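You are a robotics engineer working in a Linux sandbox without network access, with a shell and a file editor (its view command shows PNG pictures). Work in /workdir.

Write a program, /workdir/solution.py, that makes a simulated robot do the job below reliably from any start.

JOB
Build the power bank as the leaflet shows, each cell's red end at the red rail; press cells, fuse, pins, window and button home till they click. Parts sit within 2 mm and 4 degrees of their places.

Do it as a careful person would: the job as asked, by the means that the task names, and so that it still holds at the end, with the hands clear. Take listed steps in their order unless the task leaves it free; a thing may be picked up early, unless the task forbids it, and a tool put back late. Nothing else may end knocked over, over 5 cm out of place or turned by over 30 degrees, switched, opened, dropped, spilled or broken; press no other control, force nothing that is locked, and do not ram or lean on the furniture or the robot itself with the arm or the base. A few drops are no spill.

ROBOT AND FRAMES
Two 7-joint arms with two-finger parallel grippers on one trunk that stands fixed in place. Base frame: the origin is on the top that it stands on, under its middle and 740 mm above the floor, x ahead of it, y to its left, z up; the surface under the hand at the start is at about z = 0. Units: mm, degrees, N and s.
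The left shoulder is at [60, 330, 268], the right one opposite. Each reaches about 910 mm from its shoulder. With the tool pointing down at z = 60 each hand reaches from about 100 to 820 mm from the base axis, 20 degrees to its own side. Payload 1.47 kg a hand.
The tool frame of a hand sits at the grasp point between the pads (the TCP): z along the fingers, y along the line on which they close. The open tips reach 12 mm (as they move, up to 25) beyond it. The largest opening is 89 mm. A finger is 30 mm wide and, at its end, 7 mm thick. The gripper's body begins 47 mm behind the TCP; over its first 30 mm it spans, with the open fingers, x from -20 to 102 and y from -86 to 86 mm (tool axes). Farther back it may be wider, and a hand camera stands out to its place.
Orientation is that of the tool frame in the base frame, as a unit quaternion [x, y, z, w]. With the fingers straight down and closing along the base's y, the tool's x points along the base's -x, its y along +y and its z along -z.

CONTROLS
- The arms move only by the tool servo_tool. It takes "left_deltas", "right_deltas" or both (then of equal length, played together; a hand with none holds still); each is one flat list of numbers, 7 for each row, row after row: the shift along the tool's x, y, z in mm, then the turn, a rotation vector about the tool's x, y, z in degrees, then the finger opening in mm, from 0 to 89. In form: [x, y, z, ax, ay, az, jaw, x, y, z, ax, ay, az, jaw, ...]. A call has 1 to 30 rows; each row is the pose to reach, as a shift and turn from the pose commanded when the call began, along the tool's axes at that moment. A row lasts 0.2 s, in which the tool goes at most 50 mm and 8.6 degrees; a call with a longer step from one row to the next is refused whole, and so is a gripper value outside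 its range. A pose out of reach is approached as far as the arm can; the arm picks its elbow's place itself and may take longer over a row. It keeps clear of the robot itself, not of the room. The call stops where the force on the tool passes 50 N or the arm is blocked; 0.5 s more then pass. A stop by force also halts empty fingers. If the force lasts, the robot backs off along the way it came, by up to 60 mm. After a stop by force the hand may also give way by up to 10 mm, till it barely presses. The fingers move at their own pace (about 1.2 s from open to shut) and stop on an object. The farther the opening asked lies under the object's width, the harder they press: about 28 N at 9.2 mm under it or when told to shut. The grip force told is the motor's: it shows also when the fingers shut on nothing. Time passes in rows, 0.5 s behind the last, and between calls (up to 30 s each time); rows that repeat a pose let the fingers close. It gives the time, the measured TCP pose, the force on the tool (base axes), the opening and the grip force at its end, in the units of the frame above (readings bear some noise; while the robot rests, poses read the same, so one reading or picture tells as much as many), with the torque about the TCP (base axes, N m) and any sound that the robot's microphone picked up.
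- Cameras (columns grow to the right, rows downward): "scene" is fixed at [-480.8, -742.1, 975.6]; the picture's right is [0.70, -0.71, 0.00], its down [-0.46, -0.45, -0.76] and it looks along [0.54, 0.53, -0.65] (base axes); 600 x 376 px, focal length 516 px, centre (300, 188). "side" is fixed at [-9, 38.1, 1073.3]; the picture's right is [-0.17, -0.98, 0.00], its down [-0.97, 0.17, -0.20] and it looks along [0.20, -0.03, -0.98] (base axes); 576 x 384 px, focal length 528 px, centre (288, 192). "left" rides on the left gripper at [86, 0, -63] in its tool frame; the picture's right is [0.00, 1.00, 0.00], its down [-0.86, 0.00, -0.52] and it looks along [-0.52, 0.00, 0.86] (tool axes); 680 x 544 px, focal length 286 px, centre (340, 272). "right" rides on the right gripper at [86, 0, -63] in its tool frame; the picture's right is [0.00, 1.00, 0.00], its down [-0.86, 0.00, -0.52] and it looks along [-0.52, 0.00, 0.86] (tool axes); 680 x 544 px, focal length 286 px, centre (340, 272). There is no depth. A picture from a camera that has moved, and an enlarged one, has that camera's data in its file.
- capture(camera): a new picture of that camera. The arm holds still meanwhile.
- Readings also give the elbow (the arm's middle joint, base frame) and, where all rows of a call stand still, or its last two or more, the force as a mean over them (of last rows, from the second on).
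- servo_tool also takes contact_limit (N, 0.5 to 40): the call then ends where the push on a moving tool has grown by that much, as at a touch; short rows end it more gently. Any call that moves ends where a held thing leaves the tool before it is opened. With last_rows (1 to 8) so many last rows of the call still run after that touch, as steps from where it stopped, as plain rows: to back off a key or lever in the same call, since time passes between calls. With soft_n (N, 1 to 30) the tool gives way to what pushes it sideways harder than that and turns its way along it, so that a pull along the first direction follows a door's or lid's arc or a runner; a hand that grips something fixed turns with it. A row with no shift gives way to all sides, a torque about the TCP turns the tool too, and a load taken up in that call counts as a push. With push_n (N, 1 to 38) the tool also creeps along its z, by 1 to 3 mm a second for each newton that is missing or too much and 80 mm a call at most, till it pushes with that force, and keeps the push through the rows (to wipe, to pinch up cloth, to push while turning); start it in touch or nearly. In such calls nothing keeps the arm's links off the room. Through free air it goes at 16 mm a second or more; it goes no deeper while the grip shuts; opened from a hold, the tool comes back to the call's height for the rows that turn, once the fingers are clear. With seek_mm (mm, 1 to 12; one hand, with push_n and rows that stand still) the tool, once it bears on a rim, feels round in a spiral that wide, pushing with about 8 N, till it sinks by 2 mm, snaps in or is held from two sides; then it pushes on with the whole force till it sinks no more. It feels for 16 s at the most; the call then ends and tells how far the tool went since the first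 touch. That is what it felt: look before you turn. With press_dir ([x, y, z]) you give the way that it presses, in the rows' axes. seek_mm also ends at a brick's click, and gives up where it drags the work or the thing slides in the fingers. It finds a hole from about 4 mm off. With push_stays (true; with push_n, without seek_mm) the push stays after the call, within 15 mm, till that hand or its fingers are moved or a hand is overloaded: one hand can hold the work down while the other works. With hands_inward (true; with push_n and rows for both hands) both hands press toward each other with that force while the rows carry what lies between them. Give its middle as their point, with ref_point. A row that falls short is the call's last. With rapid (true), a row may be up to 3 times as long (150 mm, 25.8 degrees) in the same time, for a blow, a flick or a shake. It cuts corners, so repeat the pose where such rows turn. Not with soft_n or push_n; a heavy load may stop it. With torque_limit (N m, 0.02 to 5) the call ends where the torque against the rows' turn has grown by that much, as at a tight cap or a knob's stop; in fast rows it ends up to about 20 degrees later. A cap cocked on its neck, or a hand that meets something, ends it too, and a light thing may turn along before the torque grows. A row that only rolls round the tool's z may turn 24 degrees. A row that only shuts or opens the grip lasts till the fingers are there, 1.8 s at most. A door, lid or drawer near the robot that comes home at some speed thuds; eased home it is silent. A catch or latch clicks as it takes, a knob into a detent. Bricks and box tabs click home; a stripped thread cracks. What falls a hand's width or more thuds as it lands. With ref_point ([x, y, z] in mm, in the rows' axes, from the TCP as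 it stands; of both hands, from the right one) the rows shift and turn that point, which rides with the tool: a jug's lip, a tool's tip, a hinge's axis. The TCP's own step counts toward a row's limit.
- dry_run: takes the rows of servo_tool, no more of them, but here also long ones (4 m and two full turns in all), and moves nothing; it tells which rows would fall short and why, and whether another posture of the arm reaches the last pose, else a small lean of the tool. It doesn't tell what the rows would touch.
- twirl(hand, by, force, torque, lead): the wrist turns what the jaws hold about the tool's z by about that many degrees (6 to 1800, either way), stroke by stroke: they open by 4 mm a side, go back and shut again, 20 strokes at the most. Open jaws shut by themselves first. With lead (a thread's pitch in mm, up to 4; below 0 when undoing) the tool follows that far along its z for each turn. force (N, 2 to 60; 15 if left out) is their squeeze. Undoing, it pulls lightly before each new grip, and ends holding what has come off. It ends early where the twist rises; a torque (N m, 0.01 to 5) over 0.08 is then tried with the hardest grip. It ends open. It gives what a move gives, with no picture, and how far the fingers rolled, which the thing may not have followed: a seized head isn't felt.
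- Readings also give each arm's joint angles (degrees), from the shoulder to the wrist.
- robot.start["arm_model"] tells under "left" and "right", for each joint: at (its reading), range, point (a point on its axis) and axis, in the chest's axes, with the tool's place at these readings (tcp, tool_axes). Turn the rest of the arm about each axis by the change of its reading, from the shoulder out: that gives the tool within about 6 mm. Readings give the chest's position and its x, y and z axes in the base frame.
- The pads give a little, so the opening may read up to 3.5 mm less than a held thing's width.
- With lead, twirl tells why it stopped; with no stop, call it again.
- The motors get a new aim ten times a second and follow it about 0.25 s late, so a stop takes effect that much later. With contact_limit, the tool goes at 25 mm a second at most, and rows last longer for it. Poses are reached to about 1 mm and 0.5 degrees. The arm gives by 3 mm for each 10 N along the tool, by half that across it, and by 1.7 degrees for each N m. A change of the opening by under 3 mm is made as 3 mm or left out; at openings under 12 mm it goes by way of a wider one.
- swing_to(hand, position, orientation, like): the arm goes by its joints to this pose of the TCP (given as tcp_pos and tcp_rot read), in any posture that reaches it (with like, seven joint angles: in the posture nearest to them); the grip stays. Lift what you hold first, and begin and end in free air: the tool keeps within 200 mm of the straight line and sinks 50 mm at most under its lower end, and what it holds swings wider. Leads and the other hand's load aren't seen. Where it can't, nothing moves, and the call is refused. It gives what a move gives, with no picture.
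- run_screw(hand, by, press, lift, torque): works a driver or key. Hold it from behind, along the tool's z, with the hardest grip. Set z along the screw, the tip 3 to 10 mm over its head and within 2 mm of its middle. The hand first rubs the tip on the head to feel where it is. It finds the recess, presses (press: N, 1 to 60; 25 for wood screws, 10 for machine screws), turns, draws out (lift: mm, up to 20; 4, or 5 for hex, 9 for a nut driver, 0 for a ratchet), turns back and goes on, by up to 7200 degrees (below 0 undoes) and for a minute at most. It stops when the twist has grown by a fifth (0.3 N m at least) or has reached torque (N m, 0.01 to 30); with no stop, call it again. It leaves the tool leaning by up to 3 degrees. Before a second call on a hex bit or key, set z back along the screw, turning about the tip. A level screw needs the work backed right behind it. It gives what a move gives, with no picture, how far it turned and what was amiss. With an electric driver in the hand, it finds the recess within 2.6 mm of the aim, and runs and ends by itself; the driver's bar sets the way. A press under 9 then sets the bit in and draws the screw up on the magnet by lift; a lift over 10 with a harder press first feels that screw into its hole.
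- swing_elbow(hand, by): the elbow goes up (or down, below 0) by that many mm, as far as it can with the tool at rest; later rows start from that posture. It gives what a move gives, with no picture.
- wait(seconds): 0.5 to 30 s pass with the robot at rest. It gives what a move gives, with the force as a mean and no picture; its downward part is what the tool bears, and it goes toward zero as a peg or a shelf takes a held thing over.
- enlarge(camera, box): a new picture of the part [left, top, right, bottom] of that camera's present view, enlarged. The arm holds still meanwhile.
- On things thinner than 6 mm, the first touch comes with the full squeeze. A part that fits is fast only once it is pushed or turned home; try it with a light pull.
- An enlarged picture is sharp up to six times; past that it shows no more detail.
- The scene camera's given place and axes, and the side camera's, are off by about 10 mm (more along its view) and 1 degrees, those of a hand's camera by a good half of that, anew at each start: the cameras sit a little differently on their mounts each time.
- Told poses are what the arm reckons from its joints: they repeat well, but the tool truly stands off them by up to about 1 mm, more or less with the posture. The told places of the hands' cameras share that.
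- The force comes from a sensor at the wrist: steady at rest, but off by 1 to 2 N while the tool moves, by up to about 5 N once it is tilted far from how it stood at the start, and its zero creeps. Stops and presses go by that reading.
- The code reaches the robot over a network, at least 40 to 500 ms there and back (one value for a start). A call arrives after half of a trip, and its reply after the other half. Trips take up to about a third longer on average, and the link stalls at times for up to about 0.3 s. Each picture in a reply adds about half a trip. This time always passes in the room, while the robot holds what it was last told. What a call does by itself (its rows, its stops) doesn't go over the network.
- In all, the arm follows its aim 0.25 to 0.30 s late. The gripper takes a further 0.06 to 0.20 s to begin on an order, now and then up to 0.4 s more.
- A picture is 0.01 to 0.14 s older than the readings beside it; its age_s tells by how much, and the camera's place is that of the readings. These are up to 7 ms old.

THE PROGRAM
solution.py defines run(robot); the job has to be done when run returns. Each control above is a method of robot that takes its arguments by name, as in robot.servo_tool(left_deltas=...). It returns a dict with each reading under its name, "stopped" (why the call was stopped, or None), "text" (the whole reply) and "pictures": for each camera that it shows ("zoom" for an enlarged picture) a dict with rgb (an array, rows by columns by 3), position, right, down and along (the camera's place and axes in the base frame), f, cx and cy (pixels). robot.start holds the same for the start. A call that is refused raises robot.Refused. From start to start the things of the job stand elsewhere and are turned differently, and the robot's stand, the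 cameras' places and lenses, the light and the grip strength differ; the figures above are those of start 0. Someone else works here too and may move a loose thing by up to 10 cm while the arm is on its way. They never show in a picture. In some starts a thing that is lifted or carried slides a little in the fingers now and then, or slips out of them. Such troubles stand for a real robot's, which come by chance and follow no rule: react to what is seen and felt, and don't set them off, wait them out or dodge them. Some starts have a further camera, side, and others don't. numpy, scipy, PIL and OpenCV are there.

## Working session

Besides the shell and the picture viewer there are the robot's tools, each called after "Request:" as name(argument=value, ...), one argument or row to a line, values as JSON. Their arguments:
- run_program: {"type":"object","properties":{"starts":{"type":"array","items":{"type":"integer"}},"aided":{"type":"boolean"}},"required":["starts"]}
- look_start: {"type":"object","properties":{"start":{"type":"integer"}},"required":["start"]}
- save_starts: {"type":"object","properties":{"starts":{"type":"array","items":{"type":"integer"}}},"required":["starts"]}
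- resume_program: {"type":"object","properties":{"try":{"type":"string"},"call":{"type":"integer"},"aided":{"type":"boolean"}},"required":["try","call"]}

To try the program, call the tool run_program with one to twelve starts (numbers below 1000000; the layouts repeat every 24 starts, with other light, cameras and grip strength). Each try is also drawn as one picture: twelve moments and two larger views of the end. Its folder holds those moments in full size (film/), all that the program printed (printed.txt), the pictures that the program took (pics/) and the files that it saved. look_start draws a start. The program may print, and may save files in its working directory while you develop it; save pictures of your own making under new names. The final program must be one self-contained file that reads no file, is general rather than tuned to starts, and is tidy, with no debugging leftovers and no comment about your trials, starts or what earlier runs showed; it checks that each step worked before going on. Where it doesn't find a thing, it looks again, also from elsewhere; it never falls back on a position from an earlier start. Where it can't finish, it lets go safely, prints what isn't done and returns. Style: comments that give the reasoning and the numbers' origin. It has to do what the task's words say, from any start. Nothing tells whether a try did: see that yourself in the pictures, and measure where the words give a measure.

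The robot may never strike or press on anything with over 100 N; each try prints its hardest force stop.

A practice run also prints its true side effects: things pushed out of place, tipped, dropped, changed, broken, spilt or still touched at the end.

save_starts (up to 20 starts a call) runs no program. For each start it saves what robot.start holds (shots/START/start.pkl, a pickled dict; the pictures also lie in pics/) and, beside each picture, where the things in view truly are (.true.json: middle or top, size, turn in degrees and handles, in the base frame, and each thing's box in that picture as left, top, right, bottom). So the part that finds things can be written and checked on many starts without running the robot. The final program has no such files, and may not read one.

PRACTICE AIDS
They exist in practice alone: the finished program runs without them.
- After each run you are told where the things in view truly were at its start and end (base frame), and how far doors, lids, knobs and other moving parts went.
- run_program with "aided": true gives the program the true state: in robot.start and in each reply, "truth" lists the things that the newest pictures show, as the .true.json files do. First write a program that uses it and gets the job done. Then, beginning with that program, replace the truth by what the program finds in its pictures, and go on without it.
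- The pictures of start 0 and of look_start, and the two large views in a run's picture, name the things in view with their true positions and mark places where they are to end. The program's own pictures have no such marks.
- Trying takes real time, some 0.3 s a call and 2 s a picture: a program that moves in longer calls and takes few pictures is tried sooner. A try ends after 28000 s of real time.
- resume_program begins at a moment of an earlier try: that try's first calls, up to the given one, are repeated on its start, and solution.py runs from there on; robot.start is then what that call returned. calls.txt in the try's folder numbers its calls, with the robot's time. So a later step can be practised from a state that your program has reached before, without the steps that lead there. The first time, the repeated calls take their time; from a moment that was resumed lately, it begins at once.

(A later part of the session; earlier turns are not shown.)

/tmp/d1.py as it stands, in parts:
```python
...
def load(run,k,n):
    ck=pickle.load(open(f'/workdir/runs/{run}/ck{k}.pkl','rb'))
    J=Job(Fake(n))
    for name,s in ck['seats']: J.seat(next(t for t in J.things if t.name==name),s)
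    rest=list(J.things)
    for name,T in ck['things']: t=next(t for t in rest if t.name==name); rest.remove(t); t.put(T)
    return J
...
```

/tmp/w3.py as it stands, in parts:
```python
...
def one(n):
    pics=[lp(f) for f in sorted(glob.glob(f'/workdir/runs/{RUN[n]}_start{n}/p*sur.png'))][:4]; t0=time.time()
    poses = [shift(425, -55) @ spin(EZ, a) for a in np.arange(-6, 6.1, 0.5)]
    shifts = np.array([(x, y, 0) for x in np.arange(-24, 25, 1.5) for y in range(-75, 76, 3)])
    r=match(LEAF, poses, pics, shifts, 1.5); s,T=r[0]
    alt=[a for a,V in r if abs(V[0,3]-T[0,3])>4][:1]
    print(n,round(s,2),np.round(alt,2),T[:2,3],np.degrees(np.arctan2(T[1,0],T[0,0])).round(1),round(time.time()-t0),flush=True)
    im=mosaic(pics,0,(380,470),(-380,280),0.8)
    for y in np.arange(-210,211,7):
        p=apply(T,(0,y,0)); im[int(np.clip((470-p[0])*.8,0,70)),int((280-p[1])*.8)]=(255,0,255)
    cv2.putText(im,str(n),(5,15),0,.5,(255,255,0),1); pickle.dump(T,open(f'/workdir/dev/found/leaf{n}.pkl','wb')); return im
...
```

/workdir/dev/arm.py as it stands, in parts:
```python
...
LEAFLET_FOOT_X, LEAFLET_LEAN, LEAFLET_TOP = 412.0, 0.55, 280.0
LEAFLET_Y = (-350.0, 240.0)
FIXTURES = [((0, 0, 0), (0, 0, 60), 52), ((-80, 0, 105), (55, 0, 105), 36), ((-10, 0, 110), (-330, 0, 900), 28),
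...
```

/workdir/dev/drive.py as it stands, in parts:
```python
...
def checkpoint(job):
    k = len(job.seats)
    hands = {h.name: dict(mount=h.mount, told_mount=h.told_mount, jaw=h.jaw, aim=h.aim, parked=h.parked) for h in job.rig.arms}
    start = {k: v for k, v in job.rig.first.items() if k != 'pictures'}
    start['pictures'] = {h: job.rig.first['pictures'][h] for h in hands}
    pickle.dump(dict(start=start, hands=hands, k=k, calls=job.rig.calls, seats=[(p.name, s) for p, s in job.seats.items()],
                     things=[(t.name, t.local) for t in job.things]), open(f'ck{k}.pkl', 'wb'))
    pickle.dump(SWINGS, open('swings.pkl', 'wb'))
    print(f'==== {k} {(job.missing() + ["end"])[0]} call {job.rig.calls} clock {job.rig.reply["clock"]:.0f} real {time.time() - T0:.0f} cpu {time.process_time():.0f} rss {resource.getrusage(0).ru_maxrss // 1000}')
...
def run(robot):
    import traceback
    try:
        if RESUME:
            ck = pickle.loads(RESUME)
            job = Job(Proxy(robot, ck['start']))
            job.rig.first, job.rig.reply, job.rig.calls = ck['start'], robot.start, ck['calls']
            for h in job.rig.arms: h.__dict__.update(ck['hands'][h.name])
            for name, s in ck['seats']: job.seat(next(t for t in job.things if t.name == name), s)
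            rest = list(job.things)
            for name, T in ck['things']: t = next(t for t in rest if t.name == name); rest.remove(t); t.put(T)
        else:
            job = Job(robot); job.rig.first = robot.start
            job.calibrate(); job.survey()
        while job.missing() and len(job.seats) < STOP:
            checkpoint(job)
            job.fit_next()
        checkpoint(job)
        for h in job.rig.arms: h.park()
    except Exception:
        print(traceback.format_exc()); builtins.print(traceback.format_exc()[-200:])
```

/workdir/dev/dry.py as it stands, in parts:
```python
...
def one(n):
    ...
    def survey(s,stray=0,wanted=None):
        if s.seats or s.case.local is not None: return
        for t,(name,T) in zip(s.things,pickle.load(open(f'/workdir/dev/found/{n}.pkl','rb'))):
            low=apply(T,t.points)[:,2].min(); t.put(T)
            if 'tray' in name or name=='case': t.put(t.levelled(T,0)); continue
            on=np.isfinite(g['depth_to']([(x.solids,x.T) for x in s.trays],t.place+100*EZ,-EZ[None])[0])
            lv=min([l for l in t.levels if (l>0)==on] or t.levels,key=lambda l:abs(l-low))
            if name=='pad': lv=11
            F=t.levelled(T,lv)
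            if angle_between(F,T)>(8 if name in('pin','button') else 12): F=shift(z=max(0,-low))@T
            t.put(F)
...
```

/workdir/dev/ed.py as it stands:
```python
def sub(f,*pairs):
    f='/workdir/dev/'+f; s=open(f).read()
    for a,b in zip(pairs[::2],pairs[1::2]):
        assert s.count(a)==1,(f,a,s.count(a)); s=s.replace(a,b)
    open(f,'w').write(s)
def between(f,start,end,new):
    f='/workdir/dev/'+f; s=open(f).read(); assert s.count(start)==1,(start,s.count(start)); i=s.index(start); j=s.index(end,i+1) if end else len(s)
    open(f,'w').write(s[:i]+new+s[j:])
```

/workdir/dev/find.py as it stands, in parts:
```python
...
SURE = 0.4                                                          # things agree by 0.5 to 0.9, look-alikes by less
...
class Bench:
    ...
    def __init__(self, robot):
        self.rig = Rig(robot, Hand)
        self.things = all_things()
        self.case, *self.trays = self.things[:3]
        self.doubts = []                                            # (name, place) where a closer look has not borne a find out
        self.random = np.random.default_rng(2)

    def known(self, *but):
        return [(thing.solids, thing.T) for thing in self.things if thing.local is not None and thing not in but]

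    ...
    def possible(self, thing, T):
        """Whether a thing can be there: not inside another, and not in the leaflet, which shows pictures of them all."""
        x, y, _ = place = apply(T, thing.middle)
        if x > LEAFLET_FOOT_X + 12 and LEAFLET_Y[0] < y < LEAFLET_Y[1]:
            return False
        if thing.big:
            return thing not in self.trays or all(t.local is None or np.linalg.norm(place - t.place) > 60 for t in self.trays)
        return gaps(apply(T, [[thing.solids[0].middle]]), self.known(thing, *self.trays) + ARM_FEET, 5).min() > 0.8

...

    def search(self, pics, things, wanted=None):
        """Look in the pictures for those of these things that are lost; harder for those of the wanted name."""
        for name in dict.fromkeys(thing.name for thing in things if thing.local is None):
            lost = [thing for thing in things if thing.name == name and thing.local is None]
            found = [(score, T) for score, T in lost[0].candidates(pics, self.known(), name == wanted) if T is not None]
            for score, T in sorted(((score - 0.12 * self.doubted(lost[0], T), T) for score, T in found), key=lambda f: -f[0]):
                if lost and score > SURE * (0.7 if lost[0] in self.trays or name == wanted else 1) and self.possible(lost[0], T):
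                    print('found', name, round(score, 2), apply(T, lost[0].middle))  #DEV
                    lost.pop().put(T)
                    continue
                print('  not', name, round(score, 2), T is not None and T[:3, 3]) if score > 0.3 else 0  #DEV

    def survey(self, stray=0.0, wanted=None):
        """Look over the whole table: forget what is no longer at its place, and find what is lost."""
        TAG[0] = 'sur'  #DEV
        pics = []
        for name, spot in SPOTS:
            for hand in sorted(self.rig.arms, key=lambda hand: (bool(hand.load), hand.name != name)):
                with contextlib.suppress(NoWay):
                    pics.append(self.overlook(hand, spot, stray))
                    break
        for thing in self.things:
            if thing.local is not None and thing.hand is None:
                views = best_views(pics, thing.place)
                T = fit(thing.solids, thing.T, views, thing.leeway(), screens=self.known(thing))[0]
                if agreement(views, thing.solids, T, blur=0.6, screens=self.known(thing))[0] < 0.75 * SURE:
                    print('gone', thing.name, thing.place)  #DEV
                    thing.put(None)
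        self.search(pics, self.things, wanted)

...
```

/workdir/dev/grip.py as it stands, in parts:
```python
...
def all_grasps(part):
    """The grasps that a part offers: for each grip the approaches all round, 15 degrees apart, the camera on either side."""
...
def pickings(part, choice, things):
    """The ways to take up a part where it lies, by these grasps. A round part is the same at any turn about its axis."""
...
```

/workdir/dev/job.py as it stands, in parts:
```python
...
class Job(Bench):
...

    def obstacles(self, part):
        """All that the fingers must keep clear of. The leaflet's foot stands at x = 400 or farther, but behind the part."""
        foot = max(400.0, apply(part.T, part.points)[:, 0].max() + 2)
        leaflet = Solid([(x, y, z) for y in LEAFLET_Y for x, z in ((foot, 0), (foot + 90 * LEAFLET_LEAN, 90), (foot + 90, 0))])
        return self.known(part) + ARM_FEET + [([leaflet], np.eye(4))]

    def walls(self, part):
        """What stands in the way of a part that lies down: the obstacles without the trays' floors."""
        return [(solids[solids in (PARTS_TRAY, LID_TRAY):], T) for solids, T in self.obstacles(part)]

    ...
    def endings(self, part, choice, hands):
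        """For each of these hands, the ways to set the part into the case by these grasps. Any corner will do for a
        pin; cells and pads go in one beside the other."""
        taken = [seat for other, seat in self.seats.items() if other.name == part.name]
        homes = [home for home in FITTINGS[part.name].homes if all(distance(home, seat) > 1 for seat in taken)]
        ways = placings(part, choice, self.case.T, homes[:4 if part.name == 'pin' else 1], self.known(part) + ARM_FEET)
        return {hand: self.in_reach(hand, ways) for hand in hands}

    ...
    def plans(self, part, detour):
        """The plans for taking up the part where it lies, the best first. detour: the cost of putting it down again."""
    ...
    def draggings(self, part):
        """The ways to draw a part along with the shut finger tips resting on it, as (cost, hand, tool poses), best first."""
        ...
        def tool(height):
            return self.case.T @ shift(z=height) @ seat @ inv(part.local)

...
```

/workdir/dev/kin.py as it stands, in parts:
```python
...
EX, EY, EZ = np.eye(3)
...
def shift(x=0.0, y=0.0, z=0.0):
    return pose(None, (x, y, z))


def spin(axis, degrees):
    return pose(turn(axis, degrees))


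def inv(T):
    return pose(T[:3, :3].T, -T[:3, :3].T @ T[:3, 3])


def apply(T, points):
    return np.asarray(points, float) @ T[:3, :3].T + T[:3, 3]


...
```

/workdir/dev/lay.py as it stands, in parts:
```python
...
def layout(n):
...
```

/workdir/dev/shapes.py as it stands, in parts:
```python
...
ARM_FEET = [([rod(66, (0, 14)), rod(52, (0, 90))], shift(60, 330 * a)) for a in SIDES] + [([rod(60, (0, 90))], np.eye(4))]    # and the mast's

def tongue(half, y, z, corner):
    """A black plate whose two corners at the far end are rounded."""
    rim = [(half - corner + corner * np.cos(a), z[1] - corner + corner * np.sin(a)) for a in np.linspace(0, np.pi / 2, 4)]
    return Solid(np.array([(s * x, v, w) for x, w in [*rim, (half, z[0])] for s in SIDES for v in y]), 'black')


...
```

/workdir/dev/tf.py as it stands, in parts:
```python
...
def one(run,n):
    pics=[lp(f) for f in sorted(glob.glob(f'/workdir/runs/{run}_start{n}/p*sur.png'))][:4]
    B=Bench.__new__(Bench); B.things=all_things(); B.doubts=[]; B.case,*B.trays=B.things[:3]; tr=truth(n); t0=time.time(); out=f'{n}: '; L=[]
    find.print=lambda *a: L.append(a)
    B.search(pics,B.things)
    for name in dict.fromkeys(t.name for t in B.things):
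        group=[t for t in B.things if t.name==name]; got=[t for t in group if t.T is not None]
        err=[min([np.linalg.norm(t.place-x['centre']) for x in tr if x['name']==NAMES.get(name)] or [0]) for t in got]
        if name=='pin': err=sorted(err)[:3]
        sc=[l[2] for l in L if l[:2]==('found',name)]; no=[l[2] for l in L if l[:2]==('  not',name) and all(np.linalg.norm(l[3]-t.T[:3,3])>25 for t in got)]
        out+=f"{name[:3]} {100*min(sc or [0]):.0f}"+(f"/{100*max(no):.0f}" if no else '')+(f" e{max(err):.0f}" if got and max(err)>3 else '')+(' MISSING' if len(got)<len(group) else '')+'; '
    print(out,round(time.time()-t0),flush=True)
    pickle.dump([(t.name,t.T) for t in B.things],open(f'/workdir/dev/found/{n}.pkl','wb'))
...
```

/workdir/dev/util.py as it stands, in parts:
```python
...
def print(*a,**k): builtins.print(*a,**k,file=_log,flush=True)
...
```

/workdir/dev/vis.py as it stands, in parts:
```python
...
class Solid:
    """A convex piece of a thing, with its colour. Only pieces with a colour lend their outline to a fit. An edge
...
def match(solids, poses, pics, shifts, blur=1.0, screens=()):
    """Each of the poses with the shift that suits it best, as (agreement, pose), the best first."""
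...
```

View /tmp/a.png

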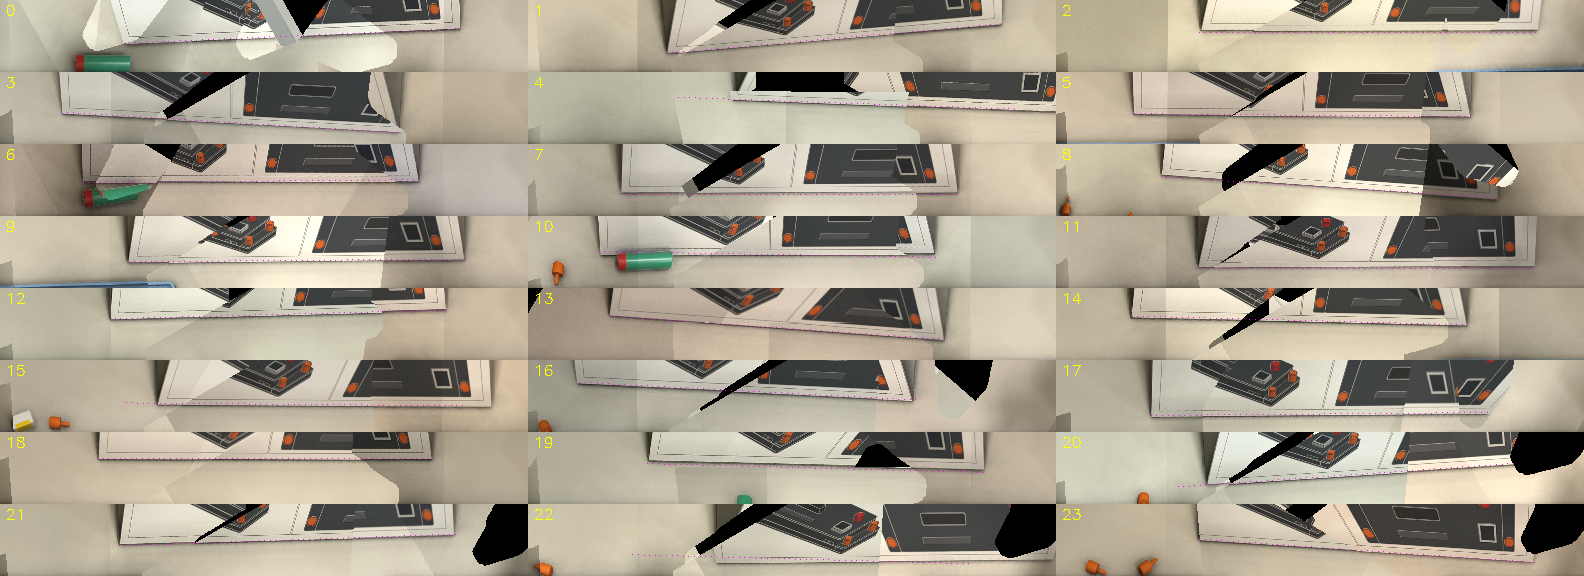

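```bash
cd /workdir/dev; python3 - <<'E'
from ed import *
sub('arm.py',"LEAFLET_Y = (-350.0, 240.0)","LEAFLET_Y = (-420.0, 240.0)")
sub('shapes.py',"\n\ndef tongue(",'''

def slope(z, front, depth, colour=None):
    """A piece of the leaflet, which is 420 mm wide and leans back from its foot at x = 0."""
    return Solid([(front + LEAFLET_LEAN * h + d, y, h) for h in z for d in (0, depth) for y in (-210, 210)], colour)


LEAFLET_FOOT = [slope((0, 60), 0, 1, 'white'), slope((50, 90), -2, 1)]           # the second hides the first one's upper edge
LEAFLET = [slope((0, 160), -1.5, 30)]


def tongue(''')
sub('find.py',
"        self.doubts = []  ","        self.leaflet, self.leaflet_score = None, -1.0\n        self.doubts = []  ",
'''        x, y, _ = place = apply(T, thing.middle)
        if x > LEAFLET_FOOT_X + 12 and LEAFLET_Y[0] < y < LEAFLET_Y[1]:
            return False
''','''        place = apply(T, thing.middle)
        x, y, _ = apply(inv(self.leaflet), place)
        if x > 0 and abs(y) < 210 + 0.3 * x:
            return False
''',
'''    def search(self, pics, things, wanted=None):
        """Look in the pictures for those of these things that are lost; harder for those of the wanted name."""
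''','''    def find_leaflet(self, pics):
        """Place the leaflet by its white lower edge. It stands across the back of the table, turned by up to 6 degrees."""
        poses = [shift(420, -90) @ spin(EZ, a) for a in np.arange(-7, 7.1, 0.5)]
        shifts = np.array([(x, y, 0) for x in np.arange(-30, 31, 1.5) for y in range(-135, 136, 3)])
        score, T = match(LEAFLET_FOOT, poses, pics, shifts, 1.5)[0]
        print('leaflet', round(score, 2), T[:2, 3])  #DEV
        if score > self.leaflet_score:
            self.leaflet, self.leaflet_score = T, score

    def search(self, pics, things, wanted=None):
        """Look in the pictures for those of these things that are lost; harder for those of the wanted name."""
        if self.leaflet_score < SURE or len(pics) > self.leaflet_views:
            self.find_leaflet(pics)
''')
sub('find.py',"        if self.leaflet_score < SURE or len(pics) > self.leaflet_views:\n            self.find_leaflet(pics)\n","",
"        self.leaflet, self.leaflet_score = None, -1.0\n","        self.leaflet, self.leaflet_score = shift(420, -90), 0.0\n",
"        for thing in self.things:\n            if thing.local is not None and thing.hand is None:\n                views","        if self.leaflet_score < SURE:\n            self.find_leaflet(pics)\n        for thing in self.things:\n            if thing.local is not None and thing.hand is None:\n                views")
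between('job.py','    def obstacles(self, part):','    def walls(','''    def obstacles(self, part):
        """All that the fingers must keep clear of."""
        return self.known(part) + ARM_FEET + [(LEAFLET, self.leaflet)]

''')
sub('drive.py',"k=k, calls","leaflet=(job.leaflet, job.leaflet_score), k=k, calls","            for name, s in ck['seats']","            job.leaflet, job.leaflet_score = ck['leaflet']\n            for name, s in ck['seats']")
sub('dry.py',"        if s.seats or s.case.local is not None: return\n","        if s.seats or s.case.local is not None: return\n        s.leaflet=pickle.load(open(f'/workdir/dev/found/leaf{n}.pkl','rb'))\n")
sub('lay.py',"s=J\n","s=J; s.leaflet=pickle.load(open(f'/workdir/dev/found/leaf{n}.pkl','rb'))\n")
sub('tf.py',"B.doubts=[]; ","B.doubts=[]; B.leaflet=load(f'/workdir/dev/found/leaf{n}.pkl'); ")
E
sed -i 's/shift(425, -55)/shift(420,-90)/; s/np.arange(-24, 25, 1.5) for y in range(-75, 76, 3)/np.arange(-30, 31, 1.5) for y in range(-135, 136, 3)/' /tmp/w3.py
export OMP_NUM_THREADS=1 OPENBLAS_NUM_THREADS=1; timeout 500 python3 /tmp/w3.py | sort -n | awk '{printf "%s; ",$0}'
cat > /tmp/q4.py <<'E'
import sys; sys.path.insert(0,"/workdir/dev")
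from lay import *
J=layout(0); L,R=J.rig.arms; part=[t for t in J.things if t.name=='pin'][2]; part.tries=1
J.homeward=J.endings(part,all_grasps(part),J.rig.arms)
things=J.obstacles(part); print(part.place,part.T[:3,2])
pk=pickings(part,all_grasps(part),things); print(len(pk))
for b in (9,4,0):
  J.rig.berth=b
  print(b,[(round(p.cost),p.hand.name[0],p.width,p.tool[:3,2].round(1).tolist(),p.tool[:3,0].round(1).tolist()) for p in J.plans(part,50)[:3]])
  print([(round(c),h.name,r[1][:3,2].round(1).tolist(),r[1][:3,0].round(1).tolist(),(r[2]-r[1])[:3,3].round().tolist()) for c,h,r in J.draggings(part)[:3]])
E
timeout 500 python3 /tmp/q4.py
```

```text
0 0.53 [0.41] [426. -84.] 2.5 2; 1 0.58 [0.31] [ 421.5 -102. ] 5.0 2; 2 0.55 [0.25] [ 433.5 -111. ] 0.0 1; 3 0.4 [0.38] [408.  -6.] -3.0 1; 4 0.44 [0.25] [ 427.5 -186. ] -2.5 2; 5 0.49 [0.32] [415.5 -27. ] 0.0 1; 6 0.46 [0.4] [424.5 -39. ] 0.0 2; 7 0.48 [0.28] [411. -45.] 0.0 1; 8 0.54 [0.41] [417. -60.] -4.0 2; 9 0.6 [0.31] [414. -90.] 0.5 2; 10 0.4 [0.31] [421.5 -18. ] -1.0 2; 11 0.51 [0.27] [ 408. -108.] 0.0 2; 12 0.52 [0.37] [433.5 -66. ] 1.5 2; 13 0.62 [0.21] [421.5 -30. ] -4.0 2; 14 0.46 [0.29] [429. -24.] -1.5 2; 15 0.57 [0.26] [ 414. -126.] -0.5 2; 16 0.51 [0.41] [430.5   9. ] -3.0 1; 17 0.52 [0.44] [402. -48.] 0.5 2; 18 0.55 [0.47] [436.5 -54. ] 0.0 2; 19 0.47 [0.29] [427.5 -81. ] -2.5 2; 20 0.52 [0.48] [ 418.5 -117. ] 4.0 2; 21 0.63 [0.34] [426. -78.] 1.5 2; 22 0.42 [0.4] [ 399. -105.] 0.5 2; 23 0.54 [0.32] [ 412.5 -108. ] -3.5 2; [140.9 372.7   9.8] [ 0.4  0.9 -0.1]
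37
9 []
[]
4 []
[(24, 'right', [-0.4, 0.2, -0.9], [0.0, 1.0, 0.3], [28.0, 0.0, 0.0]), (24, 'right', [-0.2, 0.4, -0.9], [0.5, 0.8, 0.3], [28.0, 0.0, 0.0]), (25, 'right', [-0.4, 0.2, -0.9], [-0.0, -1.0, -0.3], [28.0, 0.0, 0.0])]
0 []
[(24, 'right', [-0.2, 0.4, -0.9], [0.5, 0.8, 0.3], [28.0, 0.0, 0.0]), (24, 'right', [-0.4, 0.2, -0.9], [0.0, 1.0, 0.3], [28.0, 0.0, 0.0]), (25, 'right', [-0.4, 0.2, -0.9], [-0.0, -1.0, -0.3], [28.0, 0.0, 0.0])]multiprocessing.pool.RemoteTraceback: 
"""
Traceback (most recent call last):
  File "/tmp/w3.py", line 15, in one
    p=apply(T,(0,y,0)); im[int(np.clip((470-p[0])*.8,0,70)),int((280-p[1])*.8)]=(255,0,255)
                        ~~^^^^^^^^^^^^^^^^^^^^^^^^^^^^^^^^^^^^^^^^^^^^^^^^^^^^^
IndexError: index 540 is out of bounds for axis 1 with size 528
"""

The above exception was the direct cause of the following exception:

Traceback (most recent call last):
  File "/tmp/w3.py", line 19, in <module>
    with Pool(2) as p: show(p.map(one,range(24),1),3)
                            ~~~~~^^^^^^^^^^^^^^^^^
IndexError: index 540 is out of bounds for axis 1 with size 528
```

```bash
cd /workdir; ls; wc -l dev/*.py; cat dev/mk.py; cat dev/dry.py
```

```text
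dev
dev_bak1
pics
runs
shots
solution.py
start0
truth.py
   401 dev/arm.py
    45 dev/ba.py
    24 dev/ba2.py
    37 dev/base.py
     7 dev/build.py
    31 dev/col.py
    21 dev/drift.py
    37 dev/drive.py
    53 dev/dry.py
    51 dev/dv.py
     8 dev/ed.py
   110 dev/eye.py
    26 dev/fake.py
   265 dev/find.py
    11 dev/geo.py
   190 dev/grip.py
   644 dev/job.py
   168 dev/kin.py
    18 dev/lay.py
    22 dev/m2.py
    11 dev/m3.py
    24 dev/m4.py
     6 dev/m5.py
    37 dev/m6.py
    15 dev/m7.py
    20 dev/m8.py
    25 dev/m9.py
    24 dev/m_case.py
    42 dev/m_fing.py
    19 dev/m_joint.py
    36 dev/m_parts.py
    56 dev/meas.py
    12 dev/mk.py
     6 dev/mkx.py
     8 dev/mo.py
    12 dev/mont.py
    38 dev/ov.py
    15 dev/park.py
    13 dev/r1.py
    95 dev/shapes.py
    22 dev/sm.py
    14 dev/t1.py
    17 dev/t2.py
    23 dev/tf.py
    18 dev/tg.py
    25 dev/util.py
    13 dev/vf.py
   372 dev/vis.py
    39 dev/x1.py
    33 dev/x2.py
    25 dev/x3.py
  3284 total
# mk.py [stop] [checkpoint file]
import sys,re,pickle
out=''
for f in 'kin vis arm shapes eye find grip job util drive'.split():
    out+=re.sub(r'#IMPORTS.*?#END\n','',open(f'/workdir/dev/{f}.py').read(),flags=re.S)+'\n\n'
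if len(sys.argv)>1: out=out.replace('STOP = 99','STOP = '+sys.argv[1])
if len(sys.argv)>2:
    ck=pickle.load(open(sys.argv[2],'rb')); print('resume at call',ck['calls'],'step',ck['k'])
    import numpy as np
    for p in ck['start']['pictures'].values(): p['rgb']=np.zeros((544,680,0),np.uint8)
    out=out.replace('RESUME = None','RESUME = '+repr(pickle.dumps(ck)))
open('/workdir/solution.py','w').write(out)
import sys,os,time,traceback,re
from fake import *
def one(n):
    d=f'/tmp/dry/{n}'; os.makedirs(d,exist_ok=True); os.chdir(d)
    g={}; exec(compile(open('/workdir/solution.py').read(),'/workdir/solution.py','exec'),g)
    robot=Fake(n); J=g['Job']; H=g['Hand']
    class P:
        screens=property(lambda s:[1,2])
    J.check_hold=J.sight_case=J.hover=lambda *a,**k:None; J.at_home=lambda *a:1; P.name='p000'
    g['match']=lambda solids,poses,*a,**k:[(1,poses[0])]; P.T=np.eye(4); g['fit']=lambda solids,T,*a,**k:(T,1.0); g['agreement']=lambda *a,**k:[0.9]; H.picture=lambda h,*a:(lambda p:(setattr(p,'eye',(h.T@h.mount)[:3,3]),p)[1])(P())
    def survey(s,stray=0,wanted=None):
        if s.seats or s.case.local is not None: return
        s.leaflet=pickle.load(open(f'/workdir/dev/found/leaf{n}.pkl','rb'))
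        for t,(name,T) in zip(s.things,pickle.load(open(f'/workdir/dev/found/{n}.pkl','rb'))):
            low=apply(T,t.points)[:,2].min(); t.put(T)
            if 'tray' in name or name=='case': t.put(t.levelled(T,0)); continue
            on=np.isfinite(g['depth_to']([(x.solids,x.T) for x in s.trays],t.place+100*EZ,-EZ[None])[0])
            lv=min([l for l in t.levels if (l>0)==on] or t.levels,key=lambda l:abs(l-low))
            if name=='pad': lv=11
            F=t.levelled(T,lv)
            if angle_between(F,T)>(8 if name in('pin','button') else 12): F=shift(z=max(0,-low))@T
            t.put(F)
    J.calibrate=lambda s:[h.park() for h in s.rig.arms]; J.survey=survey
    def inspect(s,part): s.close_ups(part.place,max(part.radius+10,42))
    J.inspect=inspect
    co=J.close_on; W=[0]
    def close_on(s,part,hand,width,local): W[0]=width; co(s,part,hand,width,local); W[0]=0
    J.close_on=close_on
    st=robot.servo_tool; held={}
    def servo(**k):
        r=st(**k)
        for h in('left','right'):
            if h+'_deltas' in k:
                j=k[h+'_deltas'][6]
                if W[0] and j<W[0]: held[h]=W[0]
                if j>held.get(h,0): held[h]=0
                r[h+'_finger_gap']=max(j,held.get(h,0)-1)
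        r['text']='heard: snap' if r['left_finger_gap']==0 or r['right_finger_gap']==0 else ''; return r
    robot.servo_tool=servo
    sw=robot.swing_to; ns=[0]
    def swing(**k): ns[0]+=1; return sw(**k)
    robot.swing_to=swing
    g['builtins']=type('B',(),{'print':staticmethod(lambda *a,**k:print(*a,**k) if 'file' in k else 0)})
    t0=time.time(); g['run'](robot); log=open('log.txt').read()
    out=''
    for block in log.split('==== ')[1:]:
        name=block.split()[1]; pl=re.findall(r"plan \[\(([\d.]+), '(.)",block); pr=re.findall(r'proceed (.)',block)+['D']*block.count('\ndrag ')+['C']*block.count('\nmove case')+['P']*block.count('PARK OFF')+['N']*block.count('NOWAY')
        out+=name[:3]+':'+''.join(f'{h}{float(c):.0f}' for c,h in pl)+''.join(pr).replace('i','')+('!' if 'FAILED' in block else '')+' '
    err=re.findall(r'\n(\w*(?:Error|Failed|NoWay).*)',log)
    print(n,out,err or '','swings',ns[0],'t',round(time.time()-t0),set(re.findall('FAILED (.*)',log)) or '',flush=True)
if __name__=='__main__':
    from multiprocessing import Pool
    with Pool(2,maxtasksperchild=1) as p: p.map(one,[int(a) for a in sys.argv[1:]],1)
```

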